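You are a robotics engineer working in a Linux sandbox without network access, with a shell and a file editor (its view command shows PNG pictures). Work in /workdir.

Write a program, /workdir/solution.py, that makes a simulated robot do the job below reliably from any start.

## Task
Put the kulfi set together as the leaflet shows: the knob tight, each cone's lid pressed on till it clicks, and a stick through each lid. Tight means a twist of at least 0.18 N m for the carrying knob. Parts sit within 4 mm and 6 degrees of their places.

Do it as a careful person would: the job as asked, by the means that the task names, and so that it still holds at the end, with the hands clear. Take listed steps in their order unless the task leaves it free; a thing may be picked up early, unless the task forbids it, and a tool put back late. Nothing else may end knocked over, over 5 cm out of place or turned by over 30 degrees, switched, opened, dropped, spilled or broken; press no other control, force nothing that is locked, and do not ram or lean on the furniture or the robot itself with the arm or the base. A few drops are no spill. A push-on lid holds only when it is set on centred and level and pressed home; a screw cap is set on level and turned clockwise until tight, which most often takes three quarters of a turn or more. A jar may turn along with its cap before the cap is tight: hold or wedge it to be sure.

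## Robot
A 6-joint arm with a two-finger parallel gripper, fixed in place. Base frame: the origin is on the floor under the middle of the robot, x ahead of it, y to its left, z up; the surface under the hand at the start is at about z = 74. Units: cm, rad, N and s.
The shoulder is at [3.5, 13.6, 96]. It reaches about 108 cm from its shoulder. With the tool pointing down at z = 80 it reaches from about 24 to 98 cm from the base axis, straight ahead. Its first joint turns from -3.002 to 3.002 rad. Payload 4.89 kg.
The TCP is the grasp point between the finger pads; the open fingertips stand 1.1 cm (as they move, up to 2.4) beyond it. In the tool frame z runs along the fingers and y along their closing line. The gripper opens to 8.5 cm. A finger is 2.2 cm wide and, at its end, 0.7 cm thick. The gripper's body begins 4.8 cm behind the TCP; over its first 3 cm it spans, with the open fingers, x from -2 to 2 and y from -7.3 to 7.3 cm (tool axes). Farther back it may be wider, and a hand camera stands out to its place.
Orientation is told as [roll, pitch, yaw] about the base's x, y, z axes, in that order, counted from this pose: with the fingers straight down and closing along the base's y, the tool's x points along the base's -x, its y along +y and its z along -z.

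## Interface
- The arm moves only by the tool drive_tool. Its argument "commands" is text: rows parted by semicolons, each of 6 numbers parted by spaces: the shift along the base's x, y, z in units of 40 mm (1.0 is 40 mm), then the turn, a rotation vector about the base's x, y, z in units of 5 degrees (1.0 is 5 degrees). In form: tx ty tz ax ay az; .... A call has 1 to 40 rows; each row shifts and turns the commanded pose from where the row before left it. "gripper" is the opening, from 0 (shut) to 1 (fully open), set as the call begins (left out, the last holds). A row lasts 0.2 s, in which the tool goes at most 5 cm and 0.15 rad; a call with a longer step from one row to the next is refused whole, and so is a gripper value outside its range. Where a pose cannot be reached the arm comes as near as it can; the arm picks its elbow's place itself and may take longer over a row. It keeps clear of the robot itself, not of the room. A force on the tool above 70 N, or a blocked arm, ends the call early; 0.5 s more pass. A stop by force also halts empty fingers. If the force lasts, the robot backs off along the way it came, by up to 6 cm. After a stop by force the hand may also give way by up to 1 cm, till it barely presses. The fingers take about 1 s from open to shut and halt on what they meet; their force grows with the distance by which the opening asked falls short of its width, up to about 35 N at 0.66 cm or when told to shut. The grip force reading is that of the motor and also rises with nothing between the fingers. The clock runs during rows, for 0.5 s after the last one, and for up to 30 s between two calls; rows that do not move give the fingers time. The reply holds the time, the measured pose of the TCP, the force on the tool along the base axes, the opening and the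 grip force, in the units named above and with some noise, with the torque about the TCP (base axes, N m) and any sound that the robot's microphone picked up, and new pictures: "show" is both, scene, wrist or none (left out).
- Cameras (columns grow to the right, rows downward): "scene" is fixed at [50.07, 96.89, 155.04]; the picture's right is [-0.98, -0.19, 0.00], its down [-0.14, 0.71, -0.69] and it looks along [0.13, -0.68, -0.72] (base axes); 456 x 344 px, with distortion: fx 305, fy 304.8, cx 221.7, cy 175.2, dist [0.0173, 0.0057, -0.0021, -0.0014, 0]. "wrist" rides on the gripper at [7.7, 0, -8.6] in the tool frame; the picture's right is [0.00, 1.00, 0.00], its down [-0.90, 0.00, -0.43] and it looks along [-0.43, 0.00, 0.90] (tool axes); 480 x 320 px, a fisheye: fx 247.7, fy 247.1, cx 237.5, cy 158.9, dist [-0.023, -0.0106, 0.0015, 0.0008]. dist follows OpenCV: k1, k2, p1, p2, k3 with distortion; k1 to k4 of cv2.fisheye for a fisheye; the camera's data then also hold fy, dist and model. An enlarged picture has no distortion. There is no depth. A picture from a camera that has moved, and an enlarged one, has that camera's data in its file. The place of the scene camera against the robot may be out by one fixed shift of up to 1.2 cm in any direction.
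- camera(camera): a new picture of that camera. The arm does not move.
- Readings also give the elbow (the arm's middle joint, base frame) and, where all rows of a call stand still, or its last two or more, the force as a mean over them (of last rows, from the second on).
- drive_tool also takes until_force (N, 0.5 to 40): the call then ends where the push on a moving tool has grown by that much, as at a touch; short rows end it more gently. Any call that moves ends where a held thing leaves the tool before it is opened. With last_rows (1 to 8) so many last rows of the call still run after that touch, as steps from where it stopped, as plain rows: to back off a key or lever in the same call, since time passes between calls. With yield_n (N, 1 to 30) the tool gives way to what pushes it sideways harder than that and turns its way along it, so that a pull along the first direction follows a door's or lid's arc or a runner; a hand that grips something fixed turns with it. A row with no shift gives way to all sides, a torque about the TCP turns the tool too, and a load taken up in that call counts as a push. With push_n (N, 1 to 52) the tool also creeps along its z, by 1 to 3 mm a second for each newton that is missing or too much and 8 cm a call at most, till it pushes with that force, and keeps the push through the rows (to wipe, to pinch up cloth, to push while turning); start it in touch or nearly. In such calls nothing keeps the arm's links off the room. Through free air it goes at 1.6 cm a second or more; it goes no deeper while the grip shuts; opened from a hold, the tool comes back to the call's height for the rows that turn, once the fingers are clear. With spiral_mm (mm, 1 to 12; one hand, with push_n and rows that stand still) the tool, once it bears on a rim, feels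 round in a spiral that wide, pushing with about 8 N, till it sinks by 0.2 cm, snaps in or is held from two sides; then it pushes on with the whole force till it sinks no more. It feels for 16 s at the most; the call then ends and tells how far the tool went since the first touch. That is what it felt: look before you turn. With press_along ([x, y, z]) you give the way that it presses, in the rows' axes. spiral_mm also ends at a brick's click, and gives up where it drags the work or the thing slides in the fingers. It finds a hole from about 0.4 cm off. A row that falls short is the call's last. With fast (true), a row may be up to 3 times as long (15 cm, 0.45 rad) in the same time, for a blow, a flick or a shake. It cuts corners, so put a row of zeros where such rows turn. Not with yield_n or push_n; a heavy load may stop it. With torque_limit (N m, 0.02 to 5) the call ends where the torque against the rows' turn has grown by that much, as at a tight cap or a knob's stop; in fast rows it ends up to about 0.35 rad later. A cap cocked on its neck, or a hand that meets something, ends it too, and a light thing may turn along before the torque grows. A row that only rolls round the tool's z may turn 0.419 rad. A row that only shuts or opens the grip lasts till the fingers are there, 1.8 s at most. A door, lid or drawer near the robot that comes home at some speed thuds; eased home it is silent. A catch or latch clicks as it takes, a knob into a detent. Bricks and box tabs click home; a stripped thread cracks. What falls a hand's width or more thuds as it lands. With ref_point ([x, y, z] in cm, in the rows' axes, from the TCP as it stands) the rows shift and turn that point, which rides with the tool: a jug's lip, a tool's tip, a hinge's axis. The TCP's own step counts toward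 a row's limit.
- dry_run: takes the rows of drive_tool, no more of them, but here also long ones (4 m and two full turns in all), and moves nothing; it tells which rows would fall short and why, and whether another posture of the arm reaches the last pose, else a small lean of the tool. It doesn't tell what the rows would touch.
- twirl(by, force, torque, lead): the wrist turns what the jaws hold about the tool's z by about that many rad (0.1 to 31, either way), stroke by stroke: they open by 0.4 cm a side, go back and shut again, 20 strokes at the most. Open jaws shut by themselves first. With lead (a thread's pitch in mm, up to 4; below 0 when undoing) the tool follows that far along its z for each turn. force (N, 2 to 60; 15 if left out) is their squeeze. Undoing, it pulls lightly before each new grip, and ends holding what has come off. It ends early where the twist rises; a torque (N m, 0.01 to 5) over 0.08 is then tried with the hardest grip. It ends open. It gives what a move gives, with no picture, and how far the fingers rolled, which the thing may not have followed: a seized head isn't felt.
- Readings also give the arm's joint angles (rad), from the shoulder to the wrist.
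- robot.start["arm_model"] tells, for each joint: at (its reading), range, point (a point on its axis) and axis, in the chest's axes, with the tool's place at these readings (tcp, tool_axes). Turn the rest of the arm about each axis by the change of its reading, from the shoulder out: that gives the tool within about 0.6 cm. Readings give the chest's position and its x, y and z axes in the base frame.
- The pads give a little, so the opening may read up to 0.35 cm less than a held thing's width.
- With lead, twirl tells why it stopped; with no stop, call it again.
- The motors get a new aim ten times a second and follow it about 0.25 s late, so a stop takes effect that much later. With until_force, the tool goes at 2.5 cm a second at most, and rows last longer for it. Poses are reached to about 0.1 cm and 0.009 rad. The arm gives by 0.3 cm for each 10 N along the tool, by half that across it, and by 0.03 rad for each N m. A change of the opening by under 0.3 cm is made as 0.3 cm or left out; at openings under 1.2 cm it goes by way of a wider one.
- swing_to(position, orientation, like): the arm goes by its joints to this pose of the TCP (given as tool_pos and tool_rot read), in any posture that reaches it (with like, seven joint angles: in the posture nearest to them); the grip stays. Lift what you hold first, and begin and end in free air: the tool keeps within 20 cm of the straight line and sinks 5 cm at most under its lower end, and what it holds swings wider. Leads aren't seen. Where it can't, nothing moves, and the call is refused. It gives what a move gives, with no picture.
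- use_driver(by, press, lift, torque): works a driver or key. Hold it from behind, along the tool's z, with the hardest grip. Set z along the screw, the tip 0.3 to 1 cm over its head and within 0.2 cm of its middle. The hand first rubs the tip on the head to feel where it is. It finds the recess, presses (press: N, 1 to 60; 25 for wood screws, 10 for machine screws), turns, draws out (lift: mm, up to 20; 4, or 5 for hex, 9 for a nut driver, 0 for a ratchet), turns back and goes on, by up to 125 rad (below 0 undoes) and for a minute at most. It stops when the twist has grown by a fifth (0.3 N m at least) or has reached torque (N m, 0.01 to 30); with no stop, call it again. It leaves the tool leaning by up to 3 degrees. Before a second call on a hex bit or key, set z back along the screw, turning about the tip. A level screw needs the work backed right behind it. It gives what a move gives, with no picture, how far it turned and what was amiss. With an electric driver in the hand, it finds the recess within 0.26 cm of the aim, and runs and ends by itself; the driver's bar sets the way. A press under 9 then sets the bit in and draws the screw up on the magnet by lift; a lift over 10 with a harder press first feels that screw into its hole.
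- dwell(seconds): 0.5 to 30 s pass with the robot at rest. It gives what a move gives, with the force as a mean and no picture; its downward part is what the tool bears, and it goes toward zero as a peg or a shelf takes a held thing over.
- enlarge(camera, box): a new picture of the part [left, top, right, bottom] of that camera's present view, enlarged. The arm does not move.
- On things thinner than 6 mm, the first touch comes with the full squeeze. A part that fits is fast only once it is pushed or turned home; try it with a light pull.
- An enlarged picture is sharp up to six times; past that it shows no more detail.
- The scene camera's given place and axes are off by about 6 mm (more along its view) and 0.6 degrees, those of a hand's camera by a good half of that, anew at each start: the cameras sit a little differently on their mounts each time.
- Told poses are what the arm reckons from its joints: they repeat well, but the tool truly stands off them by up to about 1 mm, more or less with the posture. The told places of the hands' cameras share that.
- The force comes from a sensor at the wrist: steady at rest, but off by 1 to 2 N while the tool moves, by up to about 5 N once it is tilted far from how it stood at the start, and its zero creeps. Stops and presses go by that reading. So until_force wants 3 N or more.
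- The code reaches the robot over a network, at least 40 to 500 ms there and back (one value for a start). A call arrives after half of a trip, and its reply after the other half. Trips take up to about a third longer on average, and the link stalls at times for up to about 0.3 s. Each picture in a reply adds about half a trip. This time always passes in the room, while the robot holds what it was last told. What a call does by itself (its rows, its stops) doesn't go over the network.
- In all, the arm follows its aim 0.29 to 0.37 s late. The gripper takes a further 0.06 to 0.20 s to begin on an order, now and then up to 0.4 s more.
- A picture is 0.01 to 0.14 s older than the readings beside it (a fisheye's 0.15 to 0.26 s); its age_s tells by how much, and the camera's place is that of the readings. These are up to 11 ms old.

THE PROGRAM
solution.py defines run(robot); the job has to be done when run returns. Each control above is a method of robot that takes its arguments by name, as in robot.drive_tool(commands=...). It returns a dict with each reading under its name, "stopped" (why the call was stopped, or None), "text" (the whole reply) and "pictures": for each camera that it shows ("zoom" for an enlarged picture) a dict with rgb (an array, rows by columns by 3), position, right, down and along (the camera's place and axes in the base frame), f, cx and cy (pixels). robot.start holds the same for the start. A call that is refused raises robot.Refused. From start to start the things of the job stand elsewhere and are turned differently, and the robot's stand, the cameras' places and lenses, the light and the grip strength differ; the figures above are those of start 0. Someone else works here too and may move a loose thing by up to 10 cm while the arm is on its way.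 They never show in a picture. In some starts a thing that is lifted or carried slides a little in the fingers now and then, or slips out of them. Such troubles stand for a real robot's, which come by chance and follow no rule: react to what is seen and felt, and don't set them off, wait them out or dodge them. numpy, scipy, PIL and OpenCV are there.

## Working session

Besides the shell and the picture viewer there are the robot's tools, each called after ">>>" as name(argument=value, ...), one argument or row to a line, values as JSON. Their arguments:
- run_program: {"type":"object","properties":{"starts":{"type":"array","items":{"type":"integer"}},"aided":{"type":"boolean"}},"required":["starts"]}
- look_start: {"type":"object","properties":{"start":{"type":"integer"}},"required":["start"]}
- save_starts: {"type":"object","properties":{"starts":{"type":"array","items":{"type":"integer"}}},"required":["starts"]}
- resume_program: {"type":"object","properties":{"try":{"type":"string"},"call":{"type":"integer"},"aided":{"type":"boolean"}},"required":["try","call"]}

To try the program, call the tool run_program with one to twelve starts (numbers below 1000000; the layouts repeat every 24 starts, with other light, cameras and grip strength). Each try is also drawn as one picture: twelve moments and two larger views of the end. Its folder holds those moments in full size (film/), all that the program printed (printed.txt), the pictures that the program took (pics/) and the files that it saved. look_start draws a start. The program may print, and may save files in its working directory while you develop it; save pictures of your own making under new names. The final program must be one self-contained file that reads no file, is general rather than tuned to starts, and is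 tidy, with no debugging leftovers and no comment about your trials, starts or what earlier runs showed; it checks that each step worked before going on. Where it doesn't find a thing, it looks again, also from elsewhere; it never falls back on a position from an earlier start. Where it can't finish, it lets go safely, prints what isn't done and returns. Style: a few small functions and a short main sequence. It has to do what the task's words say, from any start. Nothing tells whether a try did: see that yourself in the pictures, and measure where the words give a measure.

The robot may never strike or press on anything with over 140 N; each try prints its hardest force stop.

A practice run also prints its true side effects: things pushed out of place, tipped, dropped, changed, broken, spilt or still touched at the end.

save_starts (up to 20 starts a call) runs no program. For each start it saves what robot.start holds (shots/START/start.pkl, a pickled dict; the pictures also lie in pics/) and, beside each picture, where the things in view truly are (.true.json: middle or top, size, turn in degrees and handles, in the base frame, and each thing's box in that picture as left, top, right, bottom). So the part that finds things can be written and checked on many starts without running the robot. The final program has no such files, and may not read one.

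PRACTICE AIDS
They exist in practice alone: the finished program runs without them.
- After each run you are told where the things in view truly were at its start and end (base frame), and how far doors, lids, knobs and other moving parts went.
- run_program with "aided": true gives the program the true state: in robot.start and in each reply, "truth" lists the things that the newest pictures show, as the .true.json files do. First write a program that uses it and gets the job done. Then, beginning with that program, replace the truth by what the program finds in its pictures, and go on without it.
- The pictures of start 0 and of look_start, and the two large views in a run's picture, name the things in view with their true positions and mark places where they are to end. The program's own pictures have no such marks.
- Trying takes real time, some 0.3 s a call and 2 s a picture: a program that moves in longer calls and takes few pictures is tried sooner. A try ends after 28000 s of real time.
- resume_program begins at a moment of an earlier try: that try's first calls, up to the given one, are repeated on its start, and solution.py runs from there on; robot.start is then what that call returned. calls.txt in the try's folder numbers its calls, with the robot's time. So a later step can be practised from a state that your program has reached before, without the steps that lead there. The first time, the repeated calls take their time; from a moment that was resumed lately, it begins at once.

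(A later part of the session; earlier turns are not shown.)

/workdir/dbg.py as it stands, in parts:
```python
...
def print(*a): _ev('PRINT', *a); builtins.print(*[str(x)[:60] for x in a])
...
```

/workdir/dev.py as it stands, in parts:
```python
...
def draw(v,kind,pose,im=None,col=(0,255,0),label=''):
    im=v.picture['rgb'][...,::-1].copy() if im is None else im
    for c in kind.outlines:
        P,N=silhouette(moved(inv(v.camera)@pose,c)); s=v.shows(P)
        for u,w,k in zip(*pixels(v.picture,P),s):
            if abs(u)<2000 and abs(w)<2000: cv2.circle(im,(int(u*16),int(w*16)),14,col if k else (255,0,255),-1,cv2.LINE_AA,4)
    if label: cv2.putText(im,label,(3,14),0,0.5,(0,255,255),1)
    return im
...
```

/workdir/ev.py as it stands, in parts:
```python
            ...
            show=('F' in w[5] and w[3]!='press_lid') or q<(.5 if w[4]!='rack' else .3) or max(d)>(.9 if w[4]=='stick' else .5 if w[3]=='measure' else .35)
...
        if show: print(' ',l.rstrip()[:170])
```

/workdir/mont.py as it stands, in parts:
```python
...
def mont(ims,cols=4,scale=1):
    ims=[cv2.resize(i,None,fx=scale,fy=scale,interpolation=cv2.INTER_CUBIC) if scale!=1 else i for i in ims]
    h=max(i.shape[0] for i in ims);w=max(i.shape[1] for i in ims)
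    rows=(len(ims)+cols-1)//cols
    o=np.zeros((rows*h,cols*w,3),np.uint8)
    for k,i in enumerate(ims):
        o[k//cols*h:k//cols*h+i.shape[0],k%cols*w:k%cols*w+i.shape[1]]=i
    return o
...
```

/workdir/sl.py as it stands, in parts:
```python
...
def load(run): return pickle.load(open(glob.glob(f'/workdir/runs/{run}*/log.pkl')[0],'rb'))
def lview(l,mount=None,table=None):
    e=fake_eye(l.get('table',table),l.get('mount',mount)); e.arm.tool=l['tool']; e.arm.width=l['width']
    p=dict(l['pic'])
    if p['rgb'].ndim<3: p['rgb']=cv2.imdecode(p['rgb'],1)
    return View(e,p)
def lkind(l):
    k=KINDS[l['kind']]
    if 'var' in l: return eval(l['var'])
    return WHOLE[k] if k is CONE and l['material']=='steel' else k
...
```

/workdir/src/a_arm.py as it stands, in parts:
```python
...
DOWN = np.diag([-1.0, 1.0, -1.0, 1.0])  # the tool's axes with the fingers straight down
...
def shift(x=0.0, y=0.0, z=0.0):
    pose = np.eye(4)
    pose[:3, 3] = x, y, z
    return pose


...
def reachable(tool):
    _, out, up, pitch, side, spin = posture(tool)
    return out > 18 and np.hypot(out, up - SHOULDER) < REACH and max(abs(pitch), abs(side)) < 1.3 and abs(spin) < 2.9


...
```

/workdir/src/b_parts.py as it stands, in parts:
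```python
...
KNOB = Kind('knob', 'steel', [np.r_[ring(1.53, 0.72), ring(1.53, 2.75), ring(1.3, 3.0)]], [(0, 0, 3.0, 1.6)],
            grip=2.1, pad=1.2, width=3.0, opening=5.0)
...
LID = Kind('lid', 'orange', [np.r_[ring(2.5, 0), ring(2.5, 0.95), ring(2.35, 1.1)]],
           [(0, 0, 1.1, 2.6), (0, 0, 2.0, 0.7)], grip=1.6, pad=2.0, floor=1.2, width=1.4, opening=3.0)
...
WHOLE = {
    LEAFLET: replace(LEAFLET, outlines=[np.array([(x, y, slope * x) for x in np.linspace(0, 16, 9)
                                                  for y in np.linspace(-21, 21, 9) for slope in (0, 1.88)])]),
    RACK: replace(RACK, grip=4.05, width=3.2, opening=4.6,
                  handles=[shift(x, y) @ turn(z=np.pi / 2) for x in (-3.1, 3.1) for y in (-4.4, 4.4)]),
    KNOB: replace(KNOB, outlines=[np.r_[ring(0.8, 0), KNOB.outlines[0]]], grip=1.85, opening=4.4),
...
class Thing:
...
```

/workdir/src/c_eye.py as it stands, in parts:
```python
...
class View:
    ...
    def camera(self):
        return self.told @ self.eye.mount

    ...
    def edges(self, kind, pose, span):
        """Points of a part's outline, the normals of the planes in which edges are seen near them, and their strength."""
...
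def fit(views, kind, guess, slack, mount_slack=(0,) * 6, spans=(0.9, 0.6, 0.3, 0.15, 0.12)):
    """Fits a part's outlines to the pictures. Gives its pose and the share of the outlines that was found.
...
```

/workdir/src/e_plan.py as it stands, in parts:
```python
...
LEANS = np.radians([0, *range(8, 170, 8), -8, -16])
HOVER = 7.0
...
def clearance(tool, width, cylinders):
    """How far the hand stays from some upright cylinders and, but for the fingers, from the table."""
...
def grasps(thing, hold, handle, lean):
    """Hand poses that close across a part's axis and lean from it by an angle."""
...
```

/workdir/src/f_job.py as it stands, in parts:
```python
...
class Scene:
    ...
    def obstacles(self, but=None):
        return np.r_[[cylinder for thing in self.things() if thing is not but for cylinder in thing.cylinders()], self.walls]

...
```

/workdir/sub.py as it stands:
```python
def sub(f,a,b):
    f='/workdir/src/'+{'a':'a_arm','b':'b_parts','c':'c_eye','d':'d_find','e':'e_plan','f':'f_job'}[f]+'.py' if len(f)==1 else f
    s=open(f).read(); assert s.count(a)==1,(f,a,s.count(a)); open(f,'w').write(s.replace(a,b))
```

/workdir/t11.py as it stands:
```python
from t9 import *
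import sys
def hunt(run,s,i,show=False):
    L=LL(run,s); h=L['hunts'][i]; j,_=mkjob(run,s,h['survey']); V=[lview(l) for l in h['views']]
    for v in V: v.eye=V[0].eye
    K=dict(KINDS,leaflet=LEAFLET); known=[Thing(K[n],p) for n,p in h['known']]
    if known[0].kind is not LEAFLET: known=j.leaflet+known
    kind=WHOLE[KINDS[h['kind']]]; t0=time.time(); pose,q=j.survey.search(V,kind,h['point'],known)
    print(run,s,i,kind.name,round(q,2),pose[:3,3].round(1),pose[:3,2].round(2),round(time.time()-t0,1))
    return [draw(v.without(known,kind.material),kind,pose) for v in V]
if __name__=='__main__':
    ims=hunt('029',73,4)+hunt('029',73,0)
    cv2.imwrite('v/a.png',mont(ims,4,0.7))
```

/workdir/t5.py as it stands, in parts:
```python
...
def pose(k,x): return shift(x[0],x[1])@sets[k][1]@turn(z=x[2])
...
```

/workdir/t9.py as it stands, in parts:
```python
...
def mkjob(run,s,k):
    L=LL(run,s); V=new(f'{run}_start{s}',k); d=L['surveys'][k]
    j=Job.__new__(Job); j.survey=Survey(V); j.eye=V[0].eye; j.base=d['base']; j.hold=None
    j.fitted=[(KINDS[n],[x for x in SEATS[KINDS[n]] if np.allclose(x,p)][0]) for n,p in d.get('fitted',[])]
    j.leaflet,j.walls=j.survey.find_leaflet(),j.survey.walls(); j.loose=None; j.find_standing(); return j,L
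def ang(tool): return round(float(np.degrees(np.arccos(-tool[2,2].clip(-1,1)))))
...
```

```bash
cd /workdir
python3 - <<'E'
from sub import sub
sub('/workdir/ev.py',"        if show: print(","        if show and w[2:3]==['HUNT'] and float(w[6][2:])<.33: show=False\n        if show and 'left the tool' in l and w[2]=='PRINT': show=False\n        if show and w[2:3]==['STOP']: l=l.split('row')[0]+('LEFT' if 'left the' in l else l.split('row')[-1][:40])\n        if show: print(")
E
python3 ev.py 031 | sed -n '/start84/,$p' | cut -c1-125 | grep -v "none is in sight"
```

```text
== 031_start84
  [84 t356] STOP 68.36,-8.74,100.04 0,0,0 0.28 thud LEFT
  [124 t460] HUNT 0 cone 74.0,-12.0,76.0 q=0.81 69.6,-12.9,75.2 axis 0.98,0.18,0.10
  [124 t460] SURVEY llllllbsssssscccccc c*(70,-13)
  [124 t460] pick WHOLE[CONE] 69.6,-12.9,75.2 tilt 4 spin 0.6 room 2.9
  [135 t491] #13 inspect cone q=0.37 34.02,18.58,79.67 d -0.89,0.22,0.06 0,0,0
  [178 t605] HUNT 1 cone 36.8,18.0,76.0 q=0.71 31.9,18.3,75.2 axis 1.00,-0.02,0.10
  [178 t605] SURVEY llllllbsssssscccccc c*(32,18)
  [178 t605] pick WHOLE[CONE] 31.9,18.3,75.2 tilt 36 spin -0.1 room 1.6
  [189 t638] #16 inspect cone q=0.08 59.61,43.51,78.48 d 0.86,0.12,-0.95 0,0,0
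  [265 t844] SURVEY llllllbssssssccccc
  [395 t1152] HUNT 7 cone 60.6,43.8,78.1 q=0.33 56.6,40.9,87.0 axis 0.58,0.43,-0.70
  [427 t1241] SURVEY llllllbssssss
  [500 t1436] SURVEY llllllbssssss
  [573 t1633] SURVEY llllllbssssss
  [646 t1831] SURVEY llllllbssssss
  [687 t1940] HUNT 27 cone 60.6,43.8,78.1 q=0.33 56.8,40.7,86.9 axis 0.55,0.45,-0.70
  [719 t2028] SURVEY llllllbssssss
  [760 t2137] HUNT 32 cone 60.6,43.8,78.1 q=0.71 60.7,44.0,74.0 axis 0.00,0.00,1.00
  [760 t2137] SURVEY llllllbssssssc
  [1004 t2667] STOP 77.53,34.01,91.69 -1,-1,-0 0.0  LEFT
  [1061 t2819] HUNT 34 stick 78.8,30.0,76.0 q=0.69 77.2,34.0,78.7 axis -0.06,-0.01,1.00
  [1061 t2819] SURVEY bssss s*(77,34)
  [1070 t2842] PRINT stick: the fingers did not close on it
  [1119 t2969] HUNT 35 stick 77.5,34.2,79.2 q=0.62 77.2,34.0,80.0 axis -0.06,-0.00,1.00
  [1119 t2969] SURVEY bssss s*(77,34)
  [1128 t2992] PRINT stick: the fingers did not close on it
  [1209 t3212] SURVEY bsss
  [1361 t3608] SURVEY b
  [1441 t3824] SURVEY b
  [1498 t3975] HUNT 52 stick 79.6,31.6,76.0 q=0.67 77.3,34.0,78.5 axis -0.06,-0.01,1.00
  [1498 t3975] SURVEY bs s*(77,34)
  [1507 t3998] PRINT stick: the fingers did not close on it
  [1588 t4216] SURVEY b
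  [1669 t4435] SURVEY b
  [1749 t4650] SURVEY b
  [1829 t4866] SURVEY b
  [1829 t4866] PRINT Not done: a stick could not be fitted.
== 031_start85
  [81 t184] #9 inspect knob q=0.95F 55.11,20.83,88.20 d 0.08,0.05,0.68 0,-3,0
  [87 t191] SPIRAL 55.16,20.79,87.87 0,-0,-0 2.99  row 1: it sank and bears again, or is held from two si
  [189 t558] #38 measure cone q=0.14 82.24,-10.63,74.00 d 0.91,-0.90,-0.00 -0,0,-0
  [189 t558] PRINT cone: the cone is not where it was expected
  [229 t647] HUNT 0 cone 80.8,-18.4,76.0 q=0.81 82.5,-13.8,75.2 axis -0.32,-0.94,0.10
  [229 t647] SURVEY llllllbssssssc c*(82,-14)
  [229 t647] pick WHOLE[CONE] 82.5,-13.8,75.2 tilt 44 spin -1.1 room 1.6
  [241 t684] #41 inspect cone q=0.14 44.72,42.05,78.51 d 1.08,0.00,-0.90 -0,0,-0
  [285 t786] HUNT 1 cone 45.8,42.7,78.1 q=0.65 45.8,42.9,74.0 axis 0.00,0.00,1.00
  [285 t786] SURVEY llllllbssssssc
  [300 t819] lowered cone -0.25 off 0.05,0.01
  [464 t1106] STOP 58.63,27.77,86.75 1,1,5 2.38 snap  9: the force on the tool passed its lim
  [467 t1113] PRINT lid: it sits askew
  [507 t1201] SURVEY bssssssl l*(59,28)
  [630 t1468] STOP 67.63,3.84,105.25 2,-1,-0 0.0 thud LEFT
  [686 t1600] HUNT 3 stick 60.0,4.0,74.3 q=1.00 67.8,2.0,74.2 axis -0.97,0.26,0.00
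  [686 t1600] SURVEY bss s*(68,2)
  [766 t1789] HUNT 5 stick 59.6,4.0,74.3 q=0.59 50.1,6.7,74.2 axis 0.97,-0.26,0.00
  [766 t1789] SURVEY bs s*(50,7)
  [766 t1789] pick STICK 50.1,6.7,74.2 tilt 42 spin -0.0 room 3.3
  [780 t1831] PRINT stick: it met nothing
  [785 t1843] PRINT stick: it met nothing
  [849 t1998] HUNT 7 stick 48.4,45.2,74.3 q=0.81 52.4,49.3,74.2 axis -0.70,-0.71,0.00
  [849 t1998] SURVEY bs s*(52,49)
  [849 t1998] pick STICK 52.4,49.3,74.2 tilt 34 spin -2.9 room 3.7
  OK t2083]
== 031_start86
  [97 t359] #13 measure cone q=0.17 38.52,7.84,74.00 d 1.08,-0.92,-0.00 0,-0,1
  [97 t359] PRINT cone: the cone is not where it was expected
  [137 t450] HUNT 0 cone 36.1,11.3,78.1 q=0.46 32.6,9.4,88.1 axis 0.49,0.27,-0.83
  [170 t536] SURVEY llllllbsssssscccccc c*(33,9)
  [170 t536] pick WHOLE[CONE] 32.6,9.4,88.1 tilt 35 spin 0.3 room 8.5
  [174 t547] #14 measure cone q=0.39 32.53,9.16,88.08 d 0.14,-0.09,0.11 1,-0,-1
  [177 t553] #15 measure cone q=0.41 32.45,9.17,88.08 d 0.06,0.03,0.04 -0,0,0
  [181 t564] #16 inspect cone q=0.42 37.00,30.64,79.68 d -0.46,-0.04,0.24 0,0,1
  [184 t569] PRINT cone: it is not in the fingers
  [225 t665] HUNT 5 cone 46.4,38.0,76.0 q=0.84 47.2,43.2,75.2 axis -0.11,-0.99,0.10
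  [225 t665] SURVEY llllllbsssssscccccc c*(47,43)
  [225 t665] pick WHOLE[CONE] 47.2,43.2,75.2 tilt 44 spin -1.9 room 3.1
  [237 t698] #19 inspect cone q=0.25 59.52,49.30,78.57 d 0.43,-0.07,-0.36 -0,-0,-0
  [281 t802] HUNT 6 cone 59.8,49.4,78.1 q=0.71 59.8,49.5,74.0 axis 0.00,0.00,1.00
  [281 t802] SURVEY llllllbsssssscccccc
  [638 t1504] STOP 44.44,34.80,105.28 -0,-0,-0 0.0 thud LEFT
  [686 t1621] HUNT 8 stick 41.6,35.6,74.3 q=0.91 49.0,36.5,74.2 axis -1.00,-0.10,0.00
  [686 t1621] SURVEY bsss s*(49,37)
  [686 t1621] pick STICK 49.0,36.5,74.2 tilt 42 spin 2.6 room 3.3
  [709 t1690] lowered stick 0.27 off -0.01,-0.07
  OK t1808]
== 031_start87
  [47 t121] #2 inspect rack q=0.92F 54.17,18.32,85.73 d -0.12,-0.03,0.77 -0,1,-0
  [57 t149] #4 measure knob q=0.98 74.11,47.68,74.00 d 0.52,0.28,0.00 -0,0,0
  [63 t161] STOP 62.68,26.67,95.35 0,0,-0 0.0 thud, thud LEFT
  [103 t279] HUNT 0 knob 55.1,40.3,75.6 q=0.92 56.5,39.7,75.5 axis -0.52,0.85,0.00
  [103 t279] SURVEY llllllbsssssscccccck k*(56,40)
  [103 t279] pick WHOLE[KNOB] 56.5,39.7,75.5 tilt 50 spin 1.2 room 2.6
  [114 t314] #8 inspect knob q=0.78F 36.61,38.45,78.73 d -0.43,-0.02,-0.05 -0,3,0
  [158 t441] HUNT 1 knob 35.9,38.1,75.6 q=0.95 36.2,38.2,74.0 axis 0.00,0.00,1.00
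  [158 t441] SURVEY llllllbsssssscccccck
  [175 t481] SPIRAL 54.01,18.40,86.97 2,0,0 3.04  row 1: it sank and bears again, or is held from two si
  [227 t781] #26 inspect cone q=0.98 58.48,11.57,84.52 d -0.50,0.01,0.00 0,0,0
  [231 t792] lowered cone 0.34 off -0.01,-0.07
  [267 t878] lowered cone 0.28 off -0.08,-0.04
  OK t1693]
== 031_start89
  [37 t80] pick WHOLE[RACK] 78.9,73.6,74.0 tilt 24 spin -0.6 room 5.1
  [92 t215] HUNT 0 rack 58.3,60.1,78.1 q=0.96 58.3,60.3,74.0 axis 0.00,0.00,1.00
  [92 t215] SURVEY llllllbsssssscccccckr
  [126 t286] SPIRAL 78.24,29.64,87.01 1,-0,0 3.08  row 1: it sank and bears again, or is held from two si
  [195 t586] STOP 84.18,1.35,100.04 0,-0,0 0.6 thud LEFT
  [235 t681] HUNT 1 cone 82.0,-4.0,76.0 q=0.82 84.1,0.2,75.2 axis -0.45,-0.89,0.10
  [235 t681] SURVEY llllllbssssssccc c*(84,0)
  [235 t681] pick WHOLE[CONE] 84.1,0.2,75.2 tilt 44 spin -1.5 room 2.6
  [247 t717] #31 inspect cone q=0.15 51.98,27.22,78.54 d 0.98,-0.04,-0.81 0,-0,0
  [307 t862] HUNT 4 cone 79.6,57.2,74.3 q=0.33 74.7,50.5,75.2 axis 0.47,0.88,0.10
  [323 t904] SURVEY llllllbsssssscc
  [432 t1159] SURVEY llllllbssssss
  [505 t1343] SURVEY llllllbssssss
  [554 t1465] HUNT 18 cone 76.4,50.8,76.0 q=0.35 73.2,47.8,76.6 axis 0.42,0.86,0.28
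  [578 t1526] SURVEY llllllbssssss
  [651 t1709] SURVEY llllllbssssss
  [692 t1810] HUNT 27 cone 53.0,27.5,78.1 q=0.67 53.1,27.6,74.0 axis 0.00,0.00,1.00
  [692 t1810] SURVEY llllllbssssssc
  [776 t1979] STOP 71.00,-4.37,81.57 0,-1,0 0.0  LEFT
  [824 t2091] HUNT 28 lid 71.0,-4.4,75.0 q=1.00 71.0,-4.3,74.0 axis 0.00,0.00,1.00
  [824 t2091] SURVEY lllbssssssl
  [931 t2292] STOP 84.33,34.68,86.68 -1,-0,4 2.37   9: the force on the tool passed its lim
  [934 t2299] PRINT lid: it sits askew
  [937 t2303] #84 inspect lid q=1.00 83.31,34.37,95.45 d 0.81,0.00,-0.00 0,0,2
  [938 t2303] #85 sight cone q=0.79 83.64,34.40,75.00 d 0.50,-0.08,-0.00 -0,-0,-0
  [952 t2345] PRINT lid: it sits askew
  [955 t2349] #87 inspect lid q=1.00F 84.09,34.72,95.38 d 0.14,0.13,0.08 -1,-5,0
  [1076 t2606] STOP 77.18,56.41,91.66 -0,-1,2 0.0  LEFT
  [1125 t2723] HUNT 29 stick 77.1,56.5,79.2 q=0.57 77.2,56.5,78.6 axis 0.05,0.00,1.00
  [1125 t2723] SURVEY bss s*(77,56)
  [1134 t2745] PRINT stick: the fingers did not close on it
  [1183 t2861] HUNT 30 stick 77.2,56.7,79.2 q=0.70 77.1,56.5,77.0 axis 0.06,-0.01,1.00
  [1183 t2861] SURVEY bss s*(77,57)
  [1196 t2896] lowered table 2.51 off 0.02,0.01
  OK t2976]
```

```bash
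cd /workdir; python3 ev.py 031 85 452 530 | cut -c1-140; python3 ev.py 031 85 766 800 | cut -c1-140; cat > t13.py <<'E'
from t11 import *
j,L=mkjob('031',83,1); j.loose=[t for t in j.loose if t.kind is not KNOB]
print(j.leaflet[0].pose[:2,3],[(t.kind.name,t.pose[:2,3].round(0)) for t in j.loose if t.pose[0,3]>78])
ims=[draw(lview(l),WHOLE[KNOB],L['hunts'][0]['result'][0]) for l in L['hunts'][0]['views'][:2]]
L=LL('031',85)
for l in L['log']:
    if 766<l['call']<776 or 464<l['call']<520: ims.append(draw(lview(l),lkind(l),l['pose'],label=f"{l['call']} {l['tag']} {l['share']:.2f}"))
cv2.imwrite('v/a.png',mont(ims,4,0.7))
E
python3 t13.py
```

```text
[452 t1086] width 1.33
[454 t1093] #79 inspect lid q=1.00 58.49,27.64,95.38 d -0.01,0.05,-0.00 0,0,1
[455 t1093] #80 sight cone q=0.89 58.42,27.58,75.00 d 0.04,-0.02,-0.00 -0,-0,-0
[458 t1097] touch 58.46,27.57,86.55 1,0,0 1.33
[458 t1099] lowered lid 0.52 off 0.05,0.05
[462 t1104] #81 press_lid lid q=0.89 58.58,27.64,82.55 d -0.14,0.00,-0.00 0,-0,-1
[464 t1106] STOP 58.63,27.77,86.75 1,1,5 2.38 snap row 9: the force on the tool passed its limit at 84 N
[465 t1108] touch 58.63,27.79,86.78 1,0,1 2.38
[467 t1113] PRINT lid: it sits askew
[507 t1201] SURVEY b(75,46) s(76,46) s(72,42) s(76,42) s(76,50) s(73,50) s(72,46) l*(59,28)
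[514 t1216] #82 press_lid lid q=1.00 58.45,27.95,82.55 d -0.08,0.33,0.00 -0,-0,3
[516 t1218] touch 58.47,27.96,86.20 2,-0,0 2.3
[517 t1221] touch 58.48,27.93,86.18 1,-0,1 2.3
[519 t1224] #83 confirm lid q=0.98 58.49,27.86,82.40 d -0.10,0.24,0.00 -0,-0,1
[519 t1224] FITTED 14
[519 t1224] pick STICK 72.4,42.2,74.5 tilt 0 spin 0.1 room 1.3
[522 t1229] #84 measure stick q=1.00 72.43,42.21,74.49 d 0.36,-0.34,0.02 -1,-2,-0
[525 t1235] #85 measure stick q=1.00 72.41,42.27,74.50 d 0.45,-0.26,0.02 -2,-2,-0
[527 t1239] width 0.36
[766 t1789] HUNT 5 stick 59.6,4.0,74.3 q=0.59 50.1,6.7,74.2 axis 0.97,-0.26,0.00
[766 t1789] SURVEY b(74,46) s*(50,7)
[766 t1789] pick STICK 50.1,6.7,74.2 tilt 42 spin -0.0 room 3.3
[770 t1801] #112 measure stick q=0.64 50.84,6.53,74.20 d -0.57,0.03,-0.51 -0,-0,0
[773 t1806] #113 measure stick q=0.68 51.66,6.29,74.20 d -0.63,-0.02,-0.57 0,0,-0
[775 t1810] width 0.36
[780 t1831] PRINT stick: it met nothing
[785 t1843] PRINT stick: it met nothing
[788 t1853] #114 inspect stick q=0.57 41.06,37.91,78.72 d 0.05,-0.00,-0.06 -0,0,-0
[791 t1856] touch 49.67,46.54,76.53 2,-3,-0 0.36
[791 t1860] lowered table 0.00 off 0.09,0.00
[93.179 26.689] [('lid', array([ 87., -11.])), ('lid', array([79.,  4.])), ('block', array([84., 38.])), ('stick', array([85., 38.])), ('stick', array([86., 35.])), ('stick', array([82., 37.])), ('stick', array([83., 34.])), ('stick', array([84., 43.])), ('stick', array([81., 42.])), ('cone', array([80., 14.])), ('cone', array([86., -1.]))]
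```

View /workdir/v/a.png

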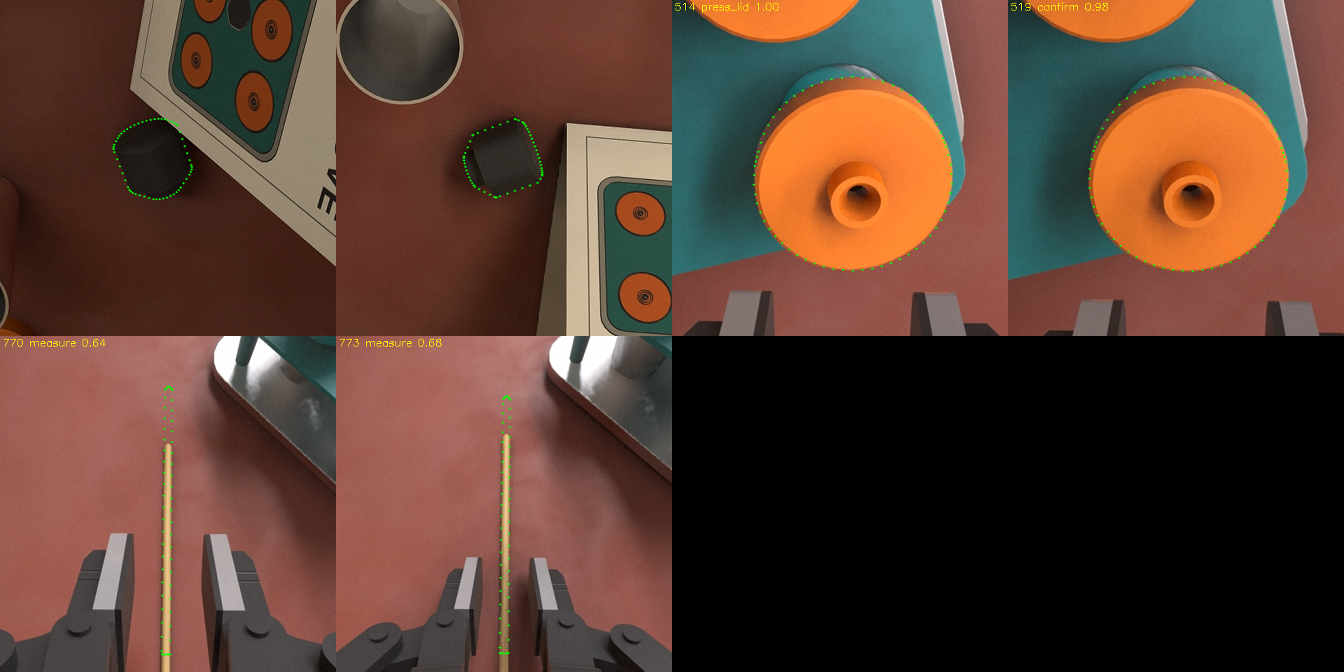

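```bash
cd /workdir; ls runs/031_start85 runs/031_start85/film | tr '\n' ' '; cat > solution.py <<'E'
def run(robot):
    r = robot.camera(camera='scene')
    for t in r['truth']:
        if 'lid' in t['name'] or 'kulfi' in t['name']: print({k: v for k, v in t.items() if 'box' not in k and k != 'handles'})
E
cat > t13.py <<'E'
from t11 import *
j,L=mkjob('031',83,1); j.loose=[t for t in j.loose if t.kind is not KNOB]
t=Thing(KNOB,L['hunts'][0]['result'][0]); cyl=j.obstacles(); H=WHOLE[KNOB]
R=[(round(clearance(tool,H.opening,cyl),2),round(np.degrees(l)),ang(tool),reachable(tool),reachable(shift(z=HOVER)@tool)) for l in LEANS for tool in grasps(t,H,np.eye(4),l)]
print(sorted(R)[::-1][:8]); print(sorted(r for r in R if r[3] and r[4] and r[2]<70)[::-1][:5])
E
python3 t13.py; tail -3 runs/031_start85/calls.txt
```

```text
runs/031_start85: calls.txt events.txt film film.png log.pkl pics printed.txt solution.py  runs/031_start85/film: 00_0s.png 01_46s.png 02_93s.png 03_163s.png 04_364s.png 05_515s.png 06_714s.png 07_985s.png 08_1283s.png 09_1588s.png 10_1855s.png 11_2085s.png [(np.float64(-0.4), 136, 48, np.False_, np.False_), (np.float64(-0.4), 136, 48, np.False_, np.False_), (np.float64(-0.4), 136, 46, np.False_, np.False_), (np.float64(-0.4), 128, 40, np.True_, np.True_), (np.float64(-0.4), 128, 40, np.False_, np.False_), (np.float64(-0.4), 128, 38, np.False_, np.False_), (np.float64(-0.4), 120, 33, np.True_, np.True_), (np.float64(-0.4), 120, 30, np.False_, np.False_)]
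[(np.float64(-0.4), 128, 40, np.True_, np.True_), (np.float64(-0.4), 120, 33, np.True_, np.True_), (np.float64(-0.4), 112, 26, np.True_, np.True_), (np.float64(-0.51), 104, 14, np.True_, np.True_), (np.float64(-0.59), 104, 20, np.True_, np.True_)]
876 2083.0 s drive_tool
877 2083.1 s enlarge
878 2085.1 s drive_tool
```

>>> resume_program(
  try="031_start85",
  call=524,
  aided=true,
)

```text
start 85: the program ran to its end; ended at 1235 s after 1 calls; force stops 1, the hardest at 84 N; side effects: none; picture: runs/032_start85/film.png
truly, at the start (base frame, cm): carrier base middle [55.0, 20.7, 79.1], turned -152.0 degrees; cone rack middle [45.1, 49.5, 77.9], turned 162.0 degrees; kulfi cone middle [82.6, 0.4, 78.1], turned -48.0 degrees; bamboo stick middle [72.4, 49.9, 81.5], turned -91.0 degrees; kulfi cone middle [75.7, -9.0, 78.1], turned 46.0 degrees; bamboo stick middle [72.3, 45.9, 81.5], turned -91.0 degrees; kulfi cone middle [83.4, -10.1, 78.1], turned -109.0 degrees; bamboo stick middle [72.2, 41.9, 81.5], turned -91.0 degrees; kulfi cone middle [34.5, 12.1, 78.1], turned 18.0 degrees; bamboo stick middle [76.3, 50.3, 81.5], turned -91.0 degrees; kulfi cone middle [69.1, -28.4, 78.1], turned -147.0 degrees; bamboo stick middle [76.1, 45.8, 81.5], turned -91.0 degrees; kulfi cone middle [72.2, 13.4, 78.1], turned -14.0 degrees; bamboo stick middle [76.0, 42.3, 81.5], turned -91.0 degrees; carrying knob middle [76.0, 59.4, 75.5], turned 101.0 degrees; cone lid middle [78.6, 21.8, 75.0], turned 42.0 degrees
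truly, at the end (base frame, cm): carrier base middle [55.0, 20.8, 79.1], turned -152.0 degrees; cone rack middle [55.1, 20.8, 78.9], turned -151.0 degrees; kulfi cone middle [47.6, 21.7, 79.1], turned -19.0 degrees; bamboo stick middle [72.4, 49.9, 81.5], turned -91.0 degrees; kulfi cone middle [62.7, 19.9, 79.1], turned 76.0 degrees; bamboo stick middle [72.3, 45.9, 81.5], turned -91.0 degrees; kulfi cone middle [58.4, 27.5, 79.2], turned 8.0 degrees; bamboo stick middle [72.2, 41.9, 81.5], turned -91.0 degrees; bamboo stick middle [76.3, 50.3, 81.5], turned -91.0 degrees; kulfi cone middle [51.8, 13.9, 79.1], turned -94.0 degrees; bamboo stick middle [76.1, 45.8, 81.5], turned -91.0 degrees; kulfi cone middle [53.0, 24.6, 79.1], turned -56.0 degrees; bamboo stick middle [76.0, 42.3, 81.5], turned -91.0 degrees; carrying knob middle [55.0, 20.8, 84.4], turned 74.0 degrees; cone lid middle [47.6, 21.7, 83.4], turned 42.0 degrees; cone lid middle [62.7, 19.9, 83.4], turned 106.0 degrees
{'name': 'kulfi cone', 'centre': [47.6, 21.7, 79.1], 'size': [4.3, 4.3, 8.2], 'yaw': -19.0, 'tilt': 0, 'foot_top_z': [75.0, 83.2]}
{'name': 'kulfi cone', 'centre': [62.7, 19.9, 79.1], 'size': [4.3, 4.3, 8.2], 'yaw': 76.0, 'tilt': 0, 'foot_top_z': [75.0, 83.2]}
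{'name': 'kulfi cone', 'centre': [58.4, 27.5, 79.2], 'size': [4.3, 4.3, 8.2], 'yaw': 8.0, 'tilt': 5, 'foot_top_z': [74.9, 83.5]}
{'name': 'kulfi cone', 'centre': [57.3, 16.9, 79.1], 'size': [4.3, 4.3, 8.2], 'yaw': -29.0, 'tilt': 0, 'foot_top_z': [75.0, 83.2]}
{'name': 'kulfi cone', 'centre': [51.8, 13.9, 79.1], 'size': [4.3, 4.3, 8.2], 'yaw': -94.0, 'tilt': 0, 'foot_top_z': [75.0, 83.2]}
{'name': 'kulfi cone', 'centre': [53.0, 24.6, 79.1], 'size': [4.3, 4.3, 8.2], 'yaw': -56.0, 'tilt': 0, 'foot_top_z': [75.0, 83.2]}
{'name': 'cone lid', 'centre': [47.6, 21.7, 83.4], 'size': [5.2, 5.2, 2.0], 'yaw': 42.0, 'tilt': 0, 'foot_top_z': [82.4, 84.4]}
```

```bash
cd /workdir; cat > t14.py <<'E'
from sv import *
import re
rows=[]
for f in sorted(glob.glob('runs/031*/log.pkl')):
    L=pickle.load(open(f,'rb')); ev=[l.split() for l in open(f[:-7]+'events.txt') if l[0]=='[']
    for i,w in enumerate(ev):
        if w[2][0]=='#' and w[3]=='press_lid':
            l=L['log'][int(w[2][1:])]; v=lview(l)
            low=float(ev[i-1][4]) if ev[i-1][2]=='lowered' else np.nan
            t=[x for x in ev[i+1:i+3] if x[2] in('touch','STOP')]; h=float(t[-1][3].split(',')[2])-85.89
            stop=any(x[2]=='STOP' for x in t)
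            p,q=fit([v],LID,l['pose'],(.3,.3,.3,.1,.1,0),spans=(.3,.15,.12,.08))
            pts,pl,st,px=v.edges(LID,l['pose'],.2); res=np.abs((pts*pl).sum(1))[st>.12]
            sight=[x for x in ev[max(i-6,0):i] if x[3:5]==['sight','cone']]
            off=norm(np.array(sight[-1][6].split(','),float)[:2]-l['pose'][:2,3]) if sight else np.nan
            rows.append((f[14:16],l['call'],low,h,stop,l['share'],q,p[2,3]-82.4,np.degrees(np.arccos(p[2,2])),np.sqrt((res**2).mean()),off))
rows.sort(key=lambda r:-r[3])
for r in rows[:14]: print(r[0],r[1],*[f'{x:.2f}' for x in r[2:]])
A=np.array([r[2:] for r in rows[14:]],float); print('low h stop q qfree z tilt rms off'); print(np.nanpercentile(A,[5,50,90,100],axis=0).round(2))
print(np.histogram([r[2] for r in rows],np.arange(-.1,.8,.05))[0])
E
python3 t14.py
```

```text
85 462 0.52 0.89 1.00 0.89 1.00 0.50 1.63 0.06 0.18
89 929 0.52 0.64 1.00 0.97 1.00 0.46 2.71 0.05 0.20
80 699 0.52 0.61 0.00 1.00 1.00 0.48 2.84 0.06 0.16
78 333 0.51 0.57 0.00 1.00 1.00 0.49 4.17 0.04 0.17
89 947 0.21 0.38 0.00 1.00 1.00 0.18 5.99 0.03 0.32
85 514 nan 0.29 0.00 1.00 1.00 0.16 5.16 0.04 nan
82 315 0.13 0.25 0.00 1.00 1.00 0.27 0.48 0.03 0.04
82 225 0.48 0.23 0.00 0.88 0.88 0.27 0.70 0.03 0.04
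82 255 0.13 0.23 0.00 0.97 1.00 0.23 1.05 0.03 0.02
82 285 0.49 0.23 0.00 0.97 1.00 0.51 2.45 0.05 0.26
81 230 0.45 0.21 0.00 0.95 0.95 -0.03 2.86 0.05 0.02
81 258 0.16 0.21 0.00 1.00 1.00 0.13 1.02 0.02 0.06
81 289 0.17 0.21 0.00 1.00 1.00 0.10 1.18 0.02 0.03
81 346 0.47 0.21 0.00 1.00 1.00 0.14 2.13 0.02 0.01
low h stop q qfree z tilt rms off
[[0.11 0.13 0.   0.91 0.91 0.1  0.27 0.01 0.01]
 [0.15 0.15 0.   1.   1.   0.18 0.87 0.02 0.04]
 [0.49 0.18 0.   1.   1.   0.42 1.54 0.05 0.13]
 [0.64 0.21 0.   1.   1.   0.52 3.15 0.07 0.21]]
[ 0  0  0  2 22 18  1  0  0  2  6 11  6  1  1  0  0]
```

```bash
cd /workdir; cat > t15.py <<'E'
from sv import *
rows=[]
for f in sorted(glob.glob('runs/031*/log.pkl')+glob.glob('runs/023*/log.pkl')):
    L=pickle.load(open(f,'rb')); ev=[l.split() for l in open(f[:-7]+'events.txt') if l[0]=='[']
    for i,w in enumerate(ev):
        if w[2:4]==['lowered','lid']:
            prev=[x for x in ev[max(i-8,0):i] if x[2][0]=='#']
            li=[L['log'][int(x[2][1:])] for x in prev if x[3]=='inspect' and x[4]=='lid']; lc=[L['log'][int(x[2][1:])] for x in prev if x[4]=='cone']
            nx=[L['log'][int(x[2][1:])] for x in ev[i:i+8] if x[2][0]=='#' and x[3]=='confirm']
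            if not(li and lc and nx): continue
            li,lc=li[-1],lc[-1]; R=(li['tool']@DOWN)[:2,:2]; off=R.T@np.array(w[6].split(','),float)
            fin=R.T@(nx[0]['pose'][:2,3]-lc['pose'][:2,3])
            tilt=np.degrees(np.arccos(-li['tool'][2,2].clip(-1,1)))
            rows.append((int(f[14:16]),float(w[4]),*off,*fin,tilt,*(R.T@(lc['pose'][:2,3]-lc['guess'][:2,3]))))
A=np.array(rows); c=A[:,1]>.3
print(len(A),c.mean()); np.set_printoptions(precision=3)
for n,k in (('ok',~c),('caught',c)): print(n,'off,final-sighted,tilt,cone-seat: mean',A[k,2:].mean(0),'\n   sd',A[k,2:].std(0))
for s in np.unique(A[:,0]):
    k=A[:,0]==s; print(int(s),''.join('X' if x else '.' for x in c[k]),A[k,2:6].mean(0).round(2))
from scipy.optimize import minimize
def nll(p): 
    d=np.hypot(A[:,2]+p[0],A[:,3]+p[1]); q=1/(1+np.exp(-(d-p[2])/abs(p[3]))); return -np.log(np.where(c,q,1-q)+1e-9).sum()
r=minimize(nll,[0.01,0.01,.1,.05],method='Nelder-Mead'); print(r.x,r.fun,-np.log(np.where(c,c.mean(),1-c.mean())).sum())
E
python3 t15.py
```

```text
118 0.3389830508474576
ok off,final-sighted,tilt,cone-seat: mean [ 0.007 -0.001  0.045  0.007  0.426  0.026  0.004] 
   sd [0.039 0.032 0.045 0.043 1.744 0.062 0.079]
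caught off,final-sighted,tilt,cone-seat: mean [ 0.016  0.009  0.033 -0.003  0.25   0.024  0.001] 
   sd [0.076 0.035 0.055 0.053 0.094 0.062 0.061]
66 XX..XX [0.   0.01 0.04 0.03]
67 .X.... [0.01 0.01 0.04 0.  ]
68 ...X.X [ 0.01 -0.02  0.03 -0.04]
69 XX.X. [0.01 0.04 0.05 0.01]
70 ...... [ 0.01 -0.02  0.09 -0.02]
71 ..XX.. [ 0.01 -0.02  0.08 -0.01]
72 .....X [0.01 0.   0.02 0.01]
74 X.X.X. [ 0.01  0.    0.04 -0.02]
76 .X.... [ 0.    0.    0.03 -0.  ]
77 ..X.X. [ 0.03 -0.01  0.06 -0.01]
78 .XXXX. [-0.01 -0.01  0.04  0.01]
79 ...X.. [ 0.02 -0.    0.06  0.05]
80 X.X.X. [ 0.07 -0.    0.02 -0.03]
81 .X...X [-0.   -0.   -0.    0.02]
82 X.X... [ 0.02 -0.01  0.06  0.03]
84 ..X..X [ 0.01  0.01  0.04 -0.  ]
85 .XX.. [-0.    0.02  0.02  0.03]
86 .....X [ 0.    0.    0.04 -0.03]
87 .X.X.X [-0.01  0.04  0.05  0.02]
89 .X.... [-0.02  0.01  0.02  0.03]
[-0.043  0.293  0.374  0.107] 73.88998042785472 75.56231904060286
```

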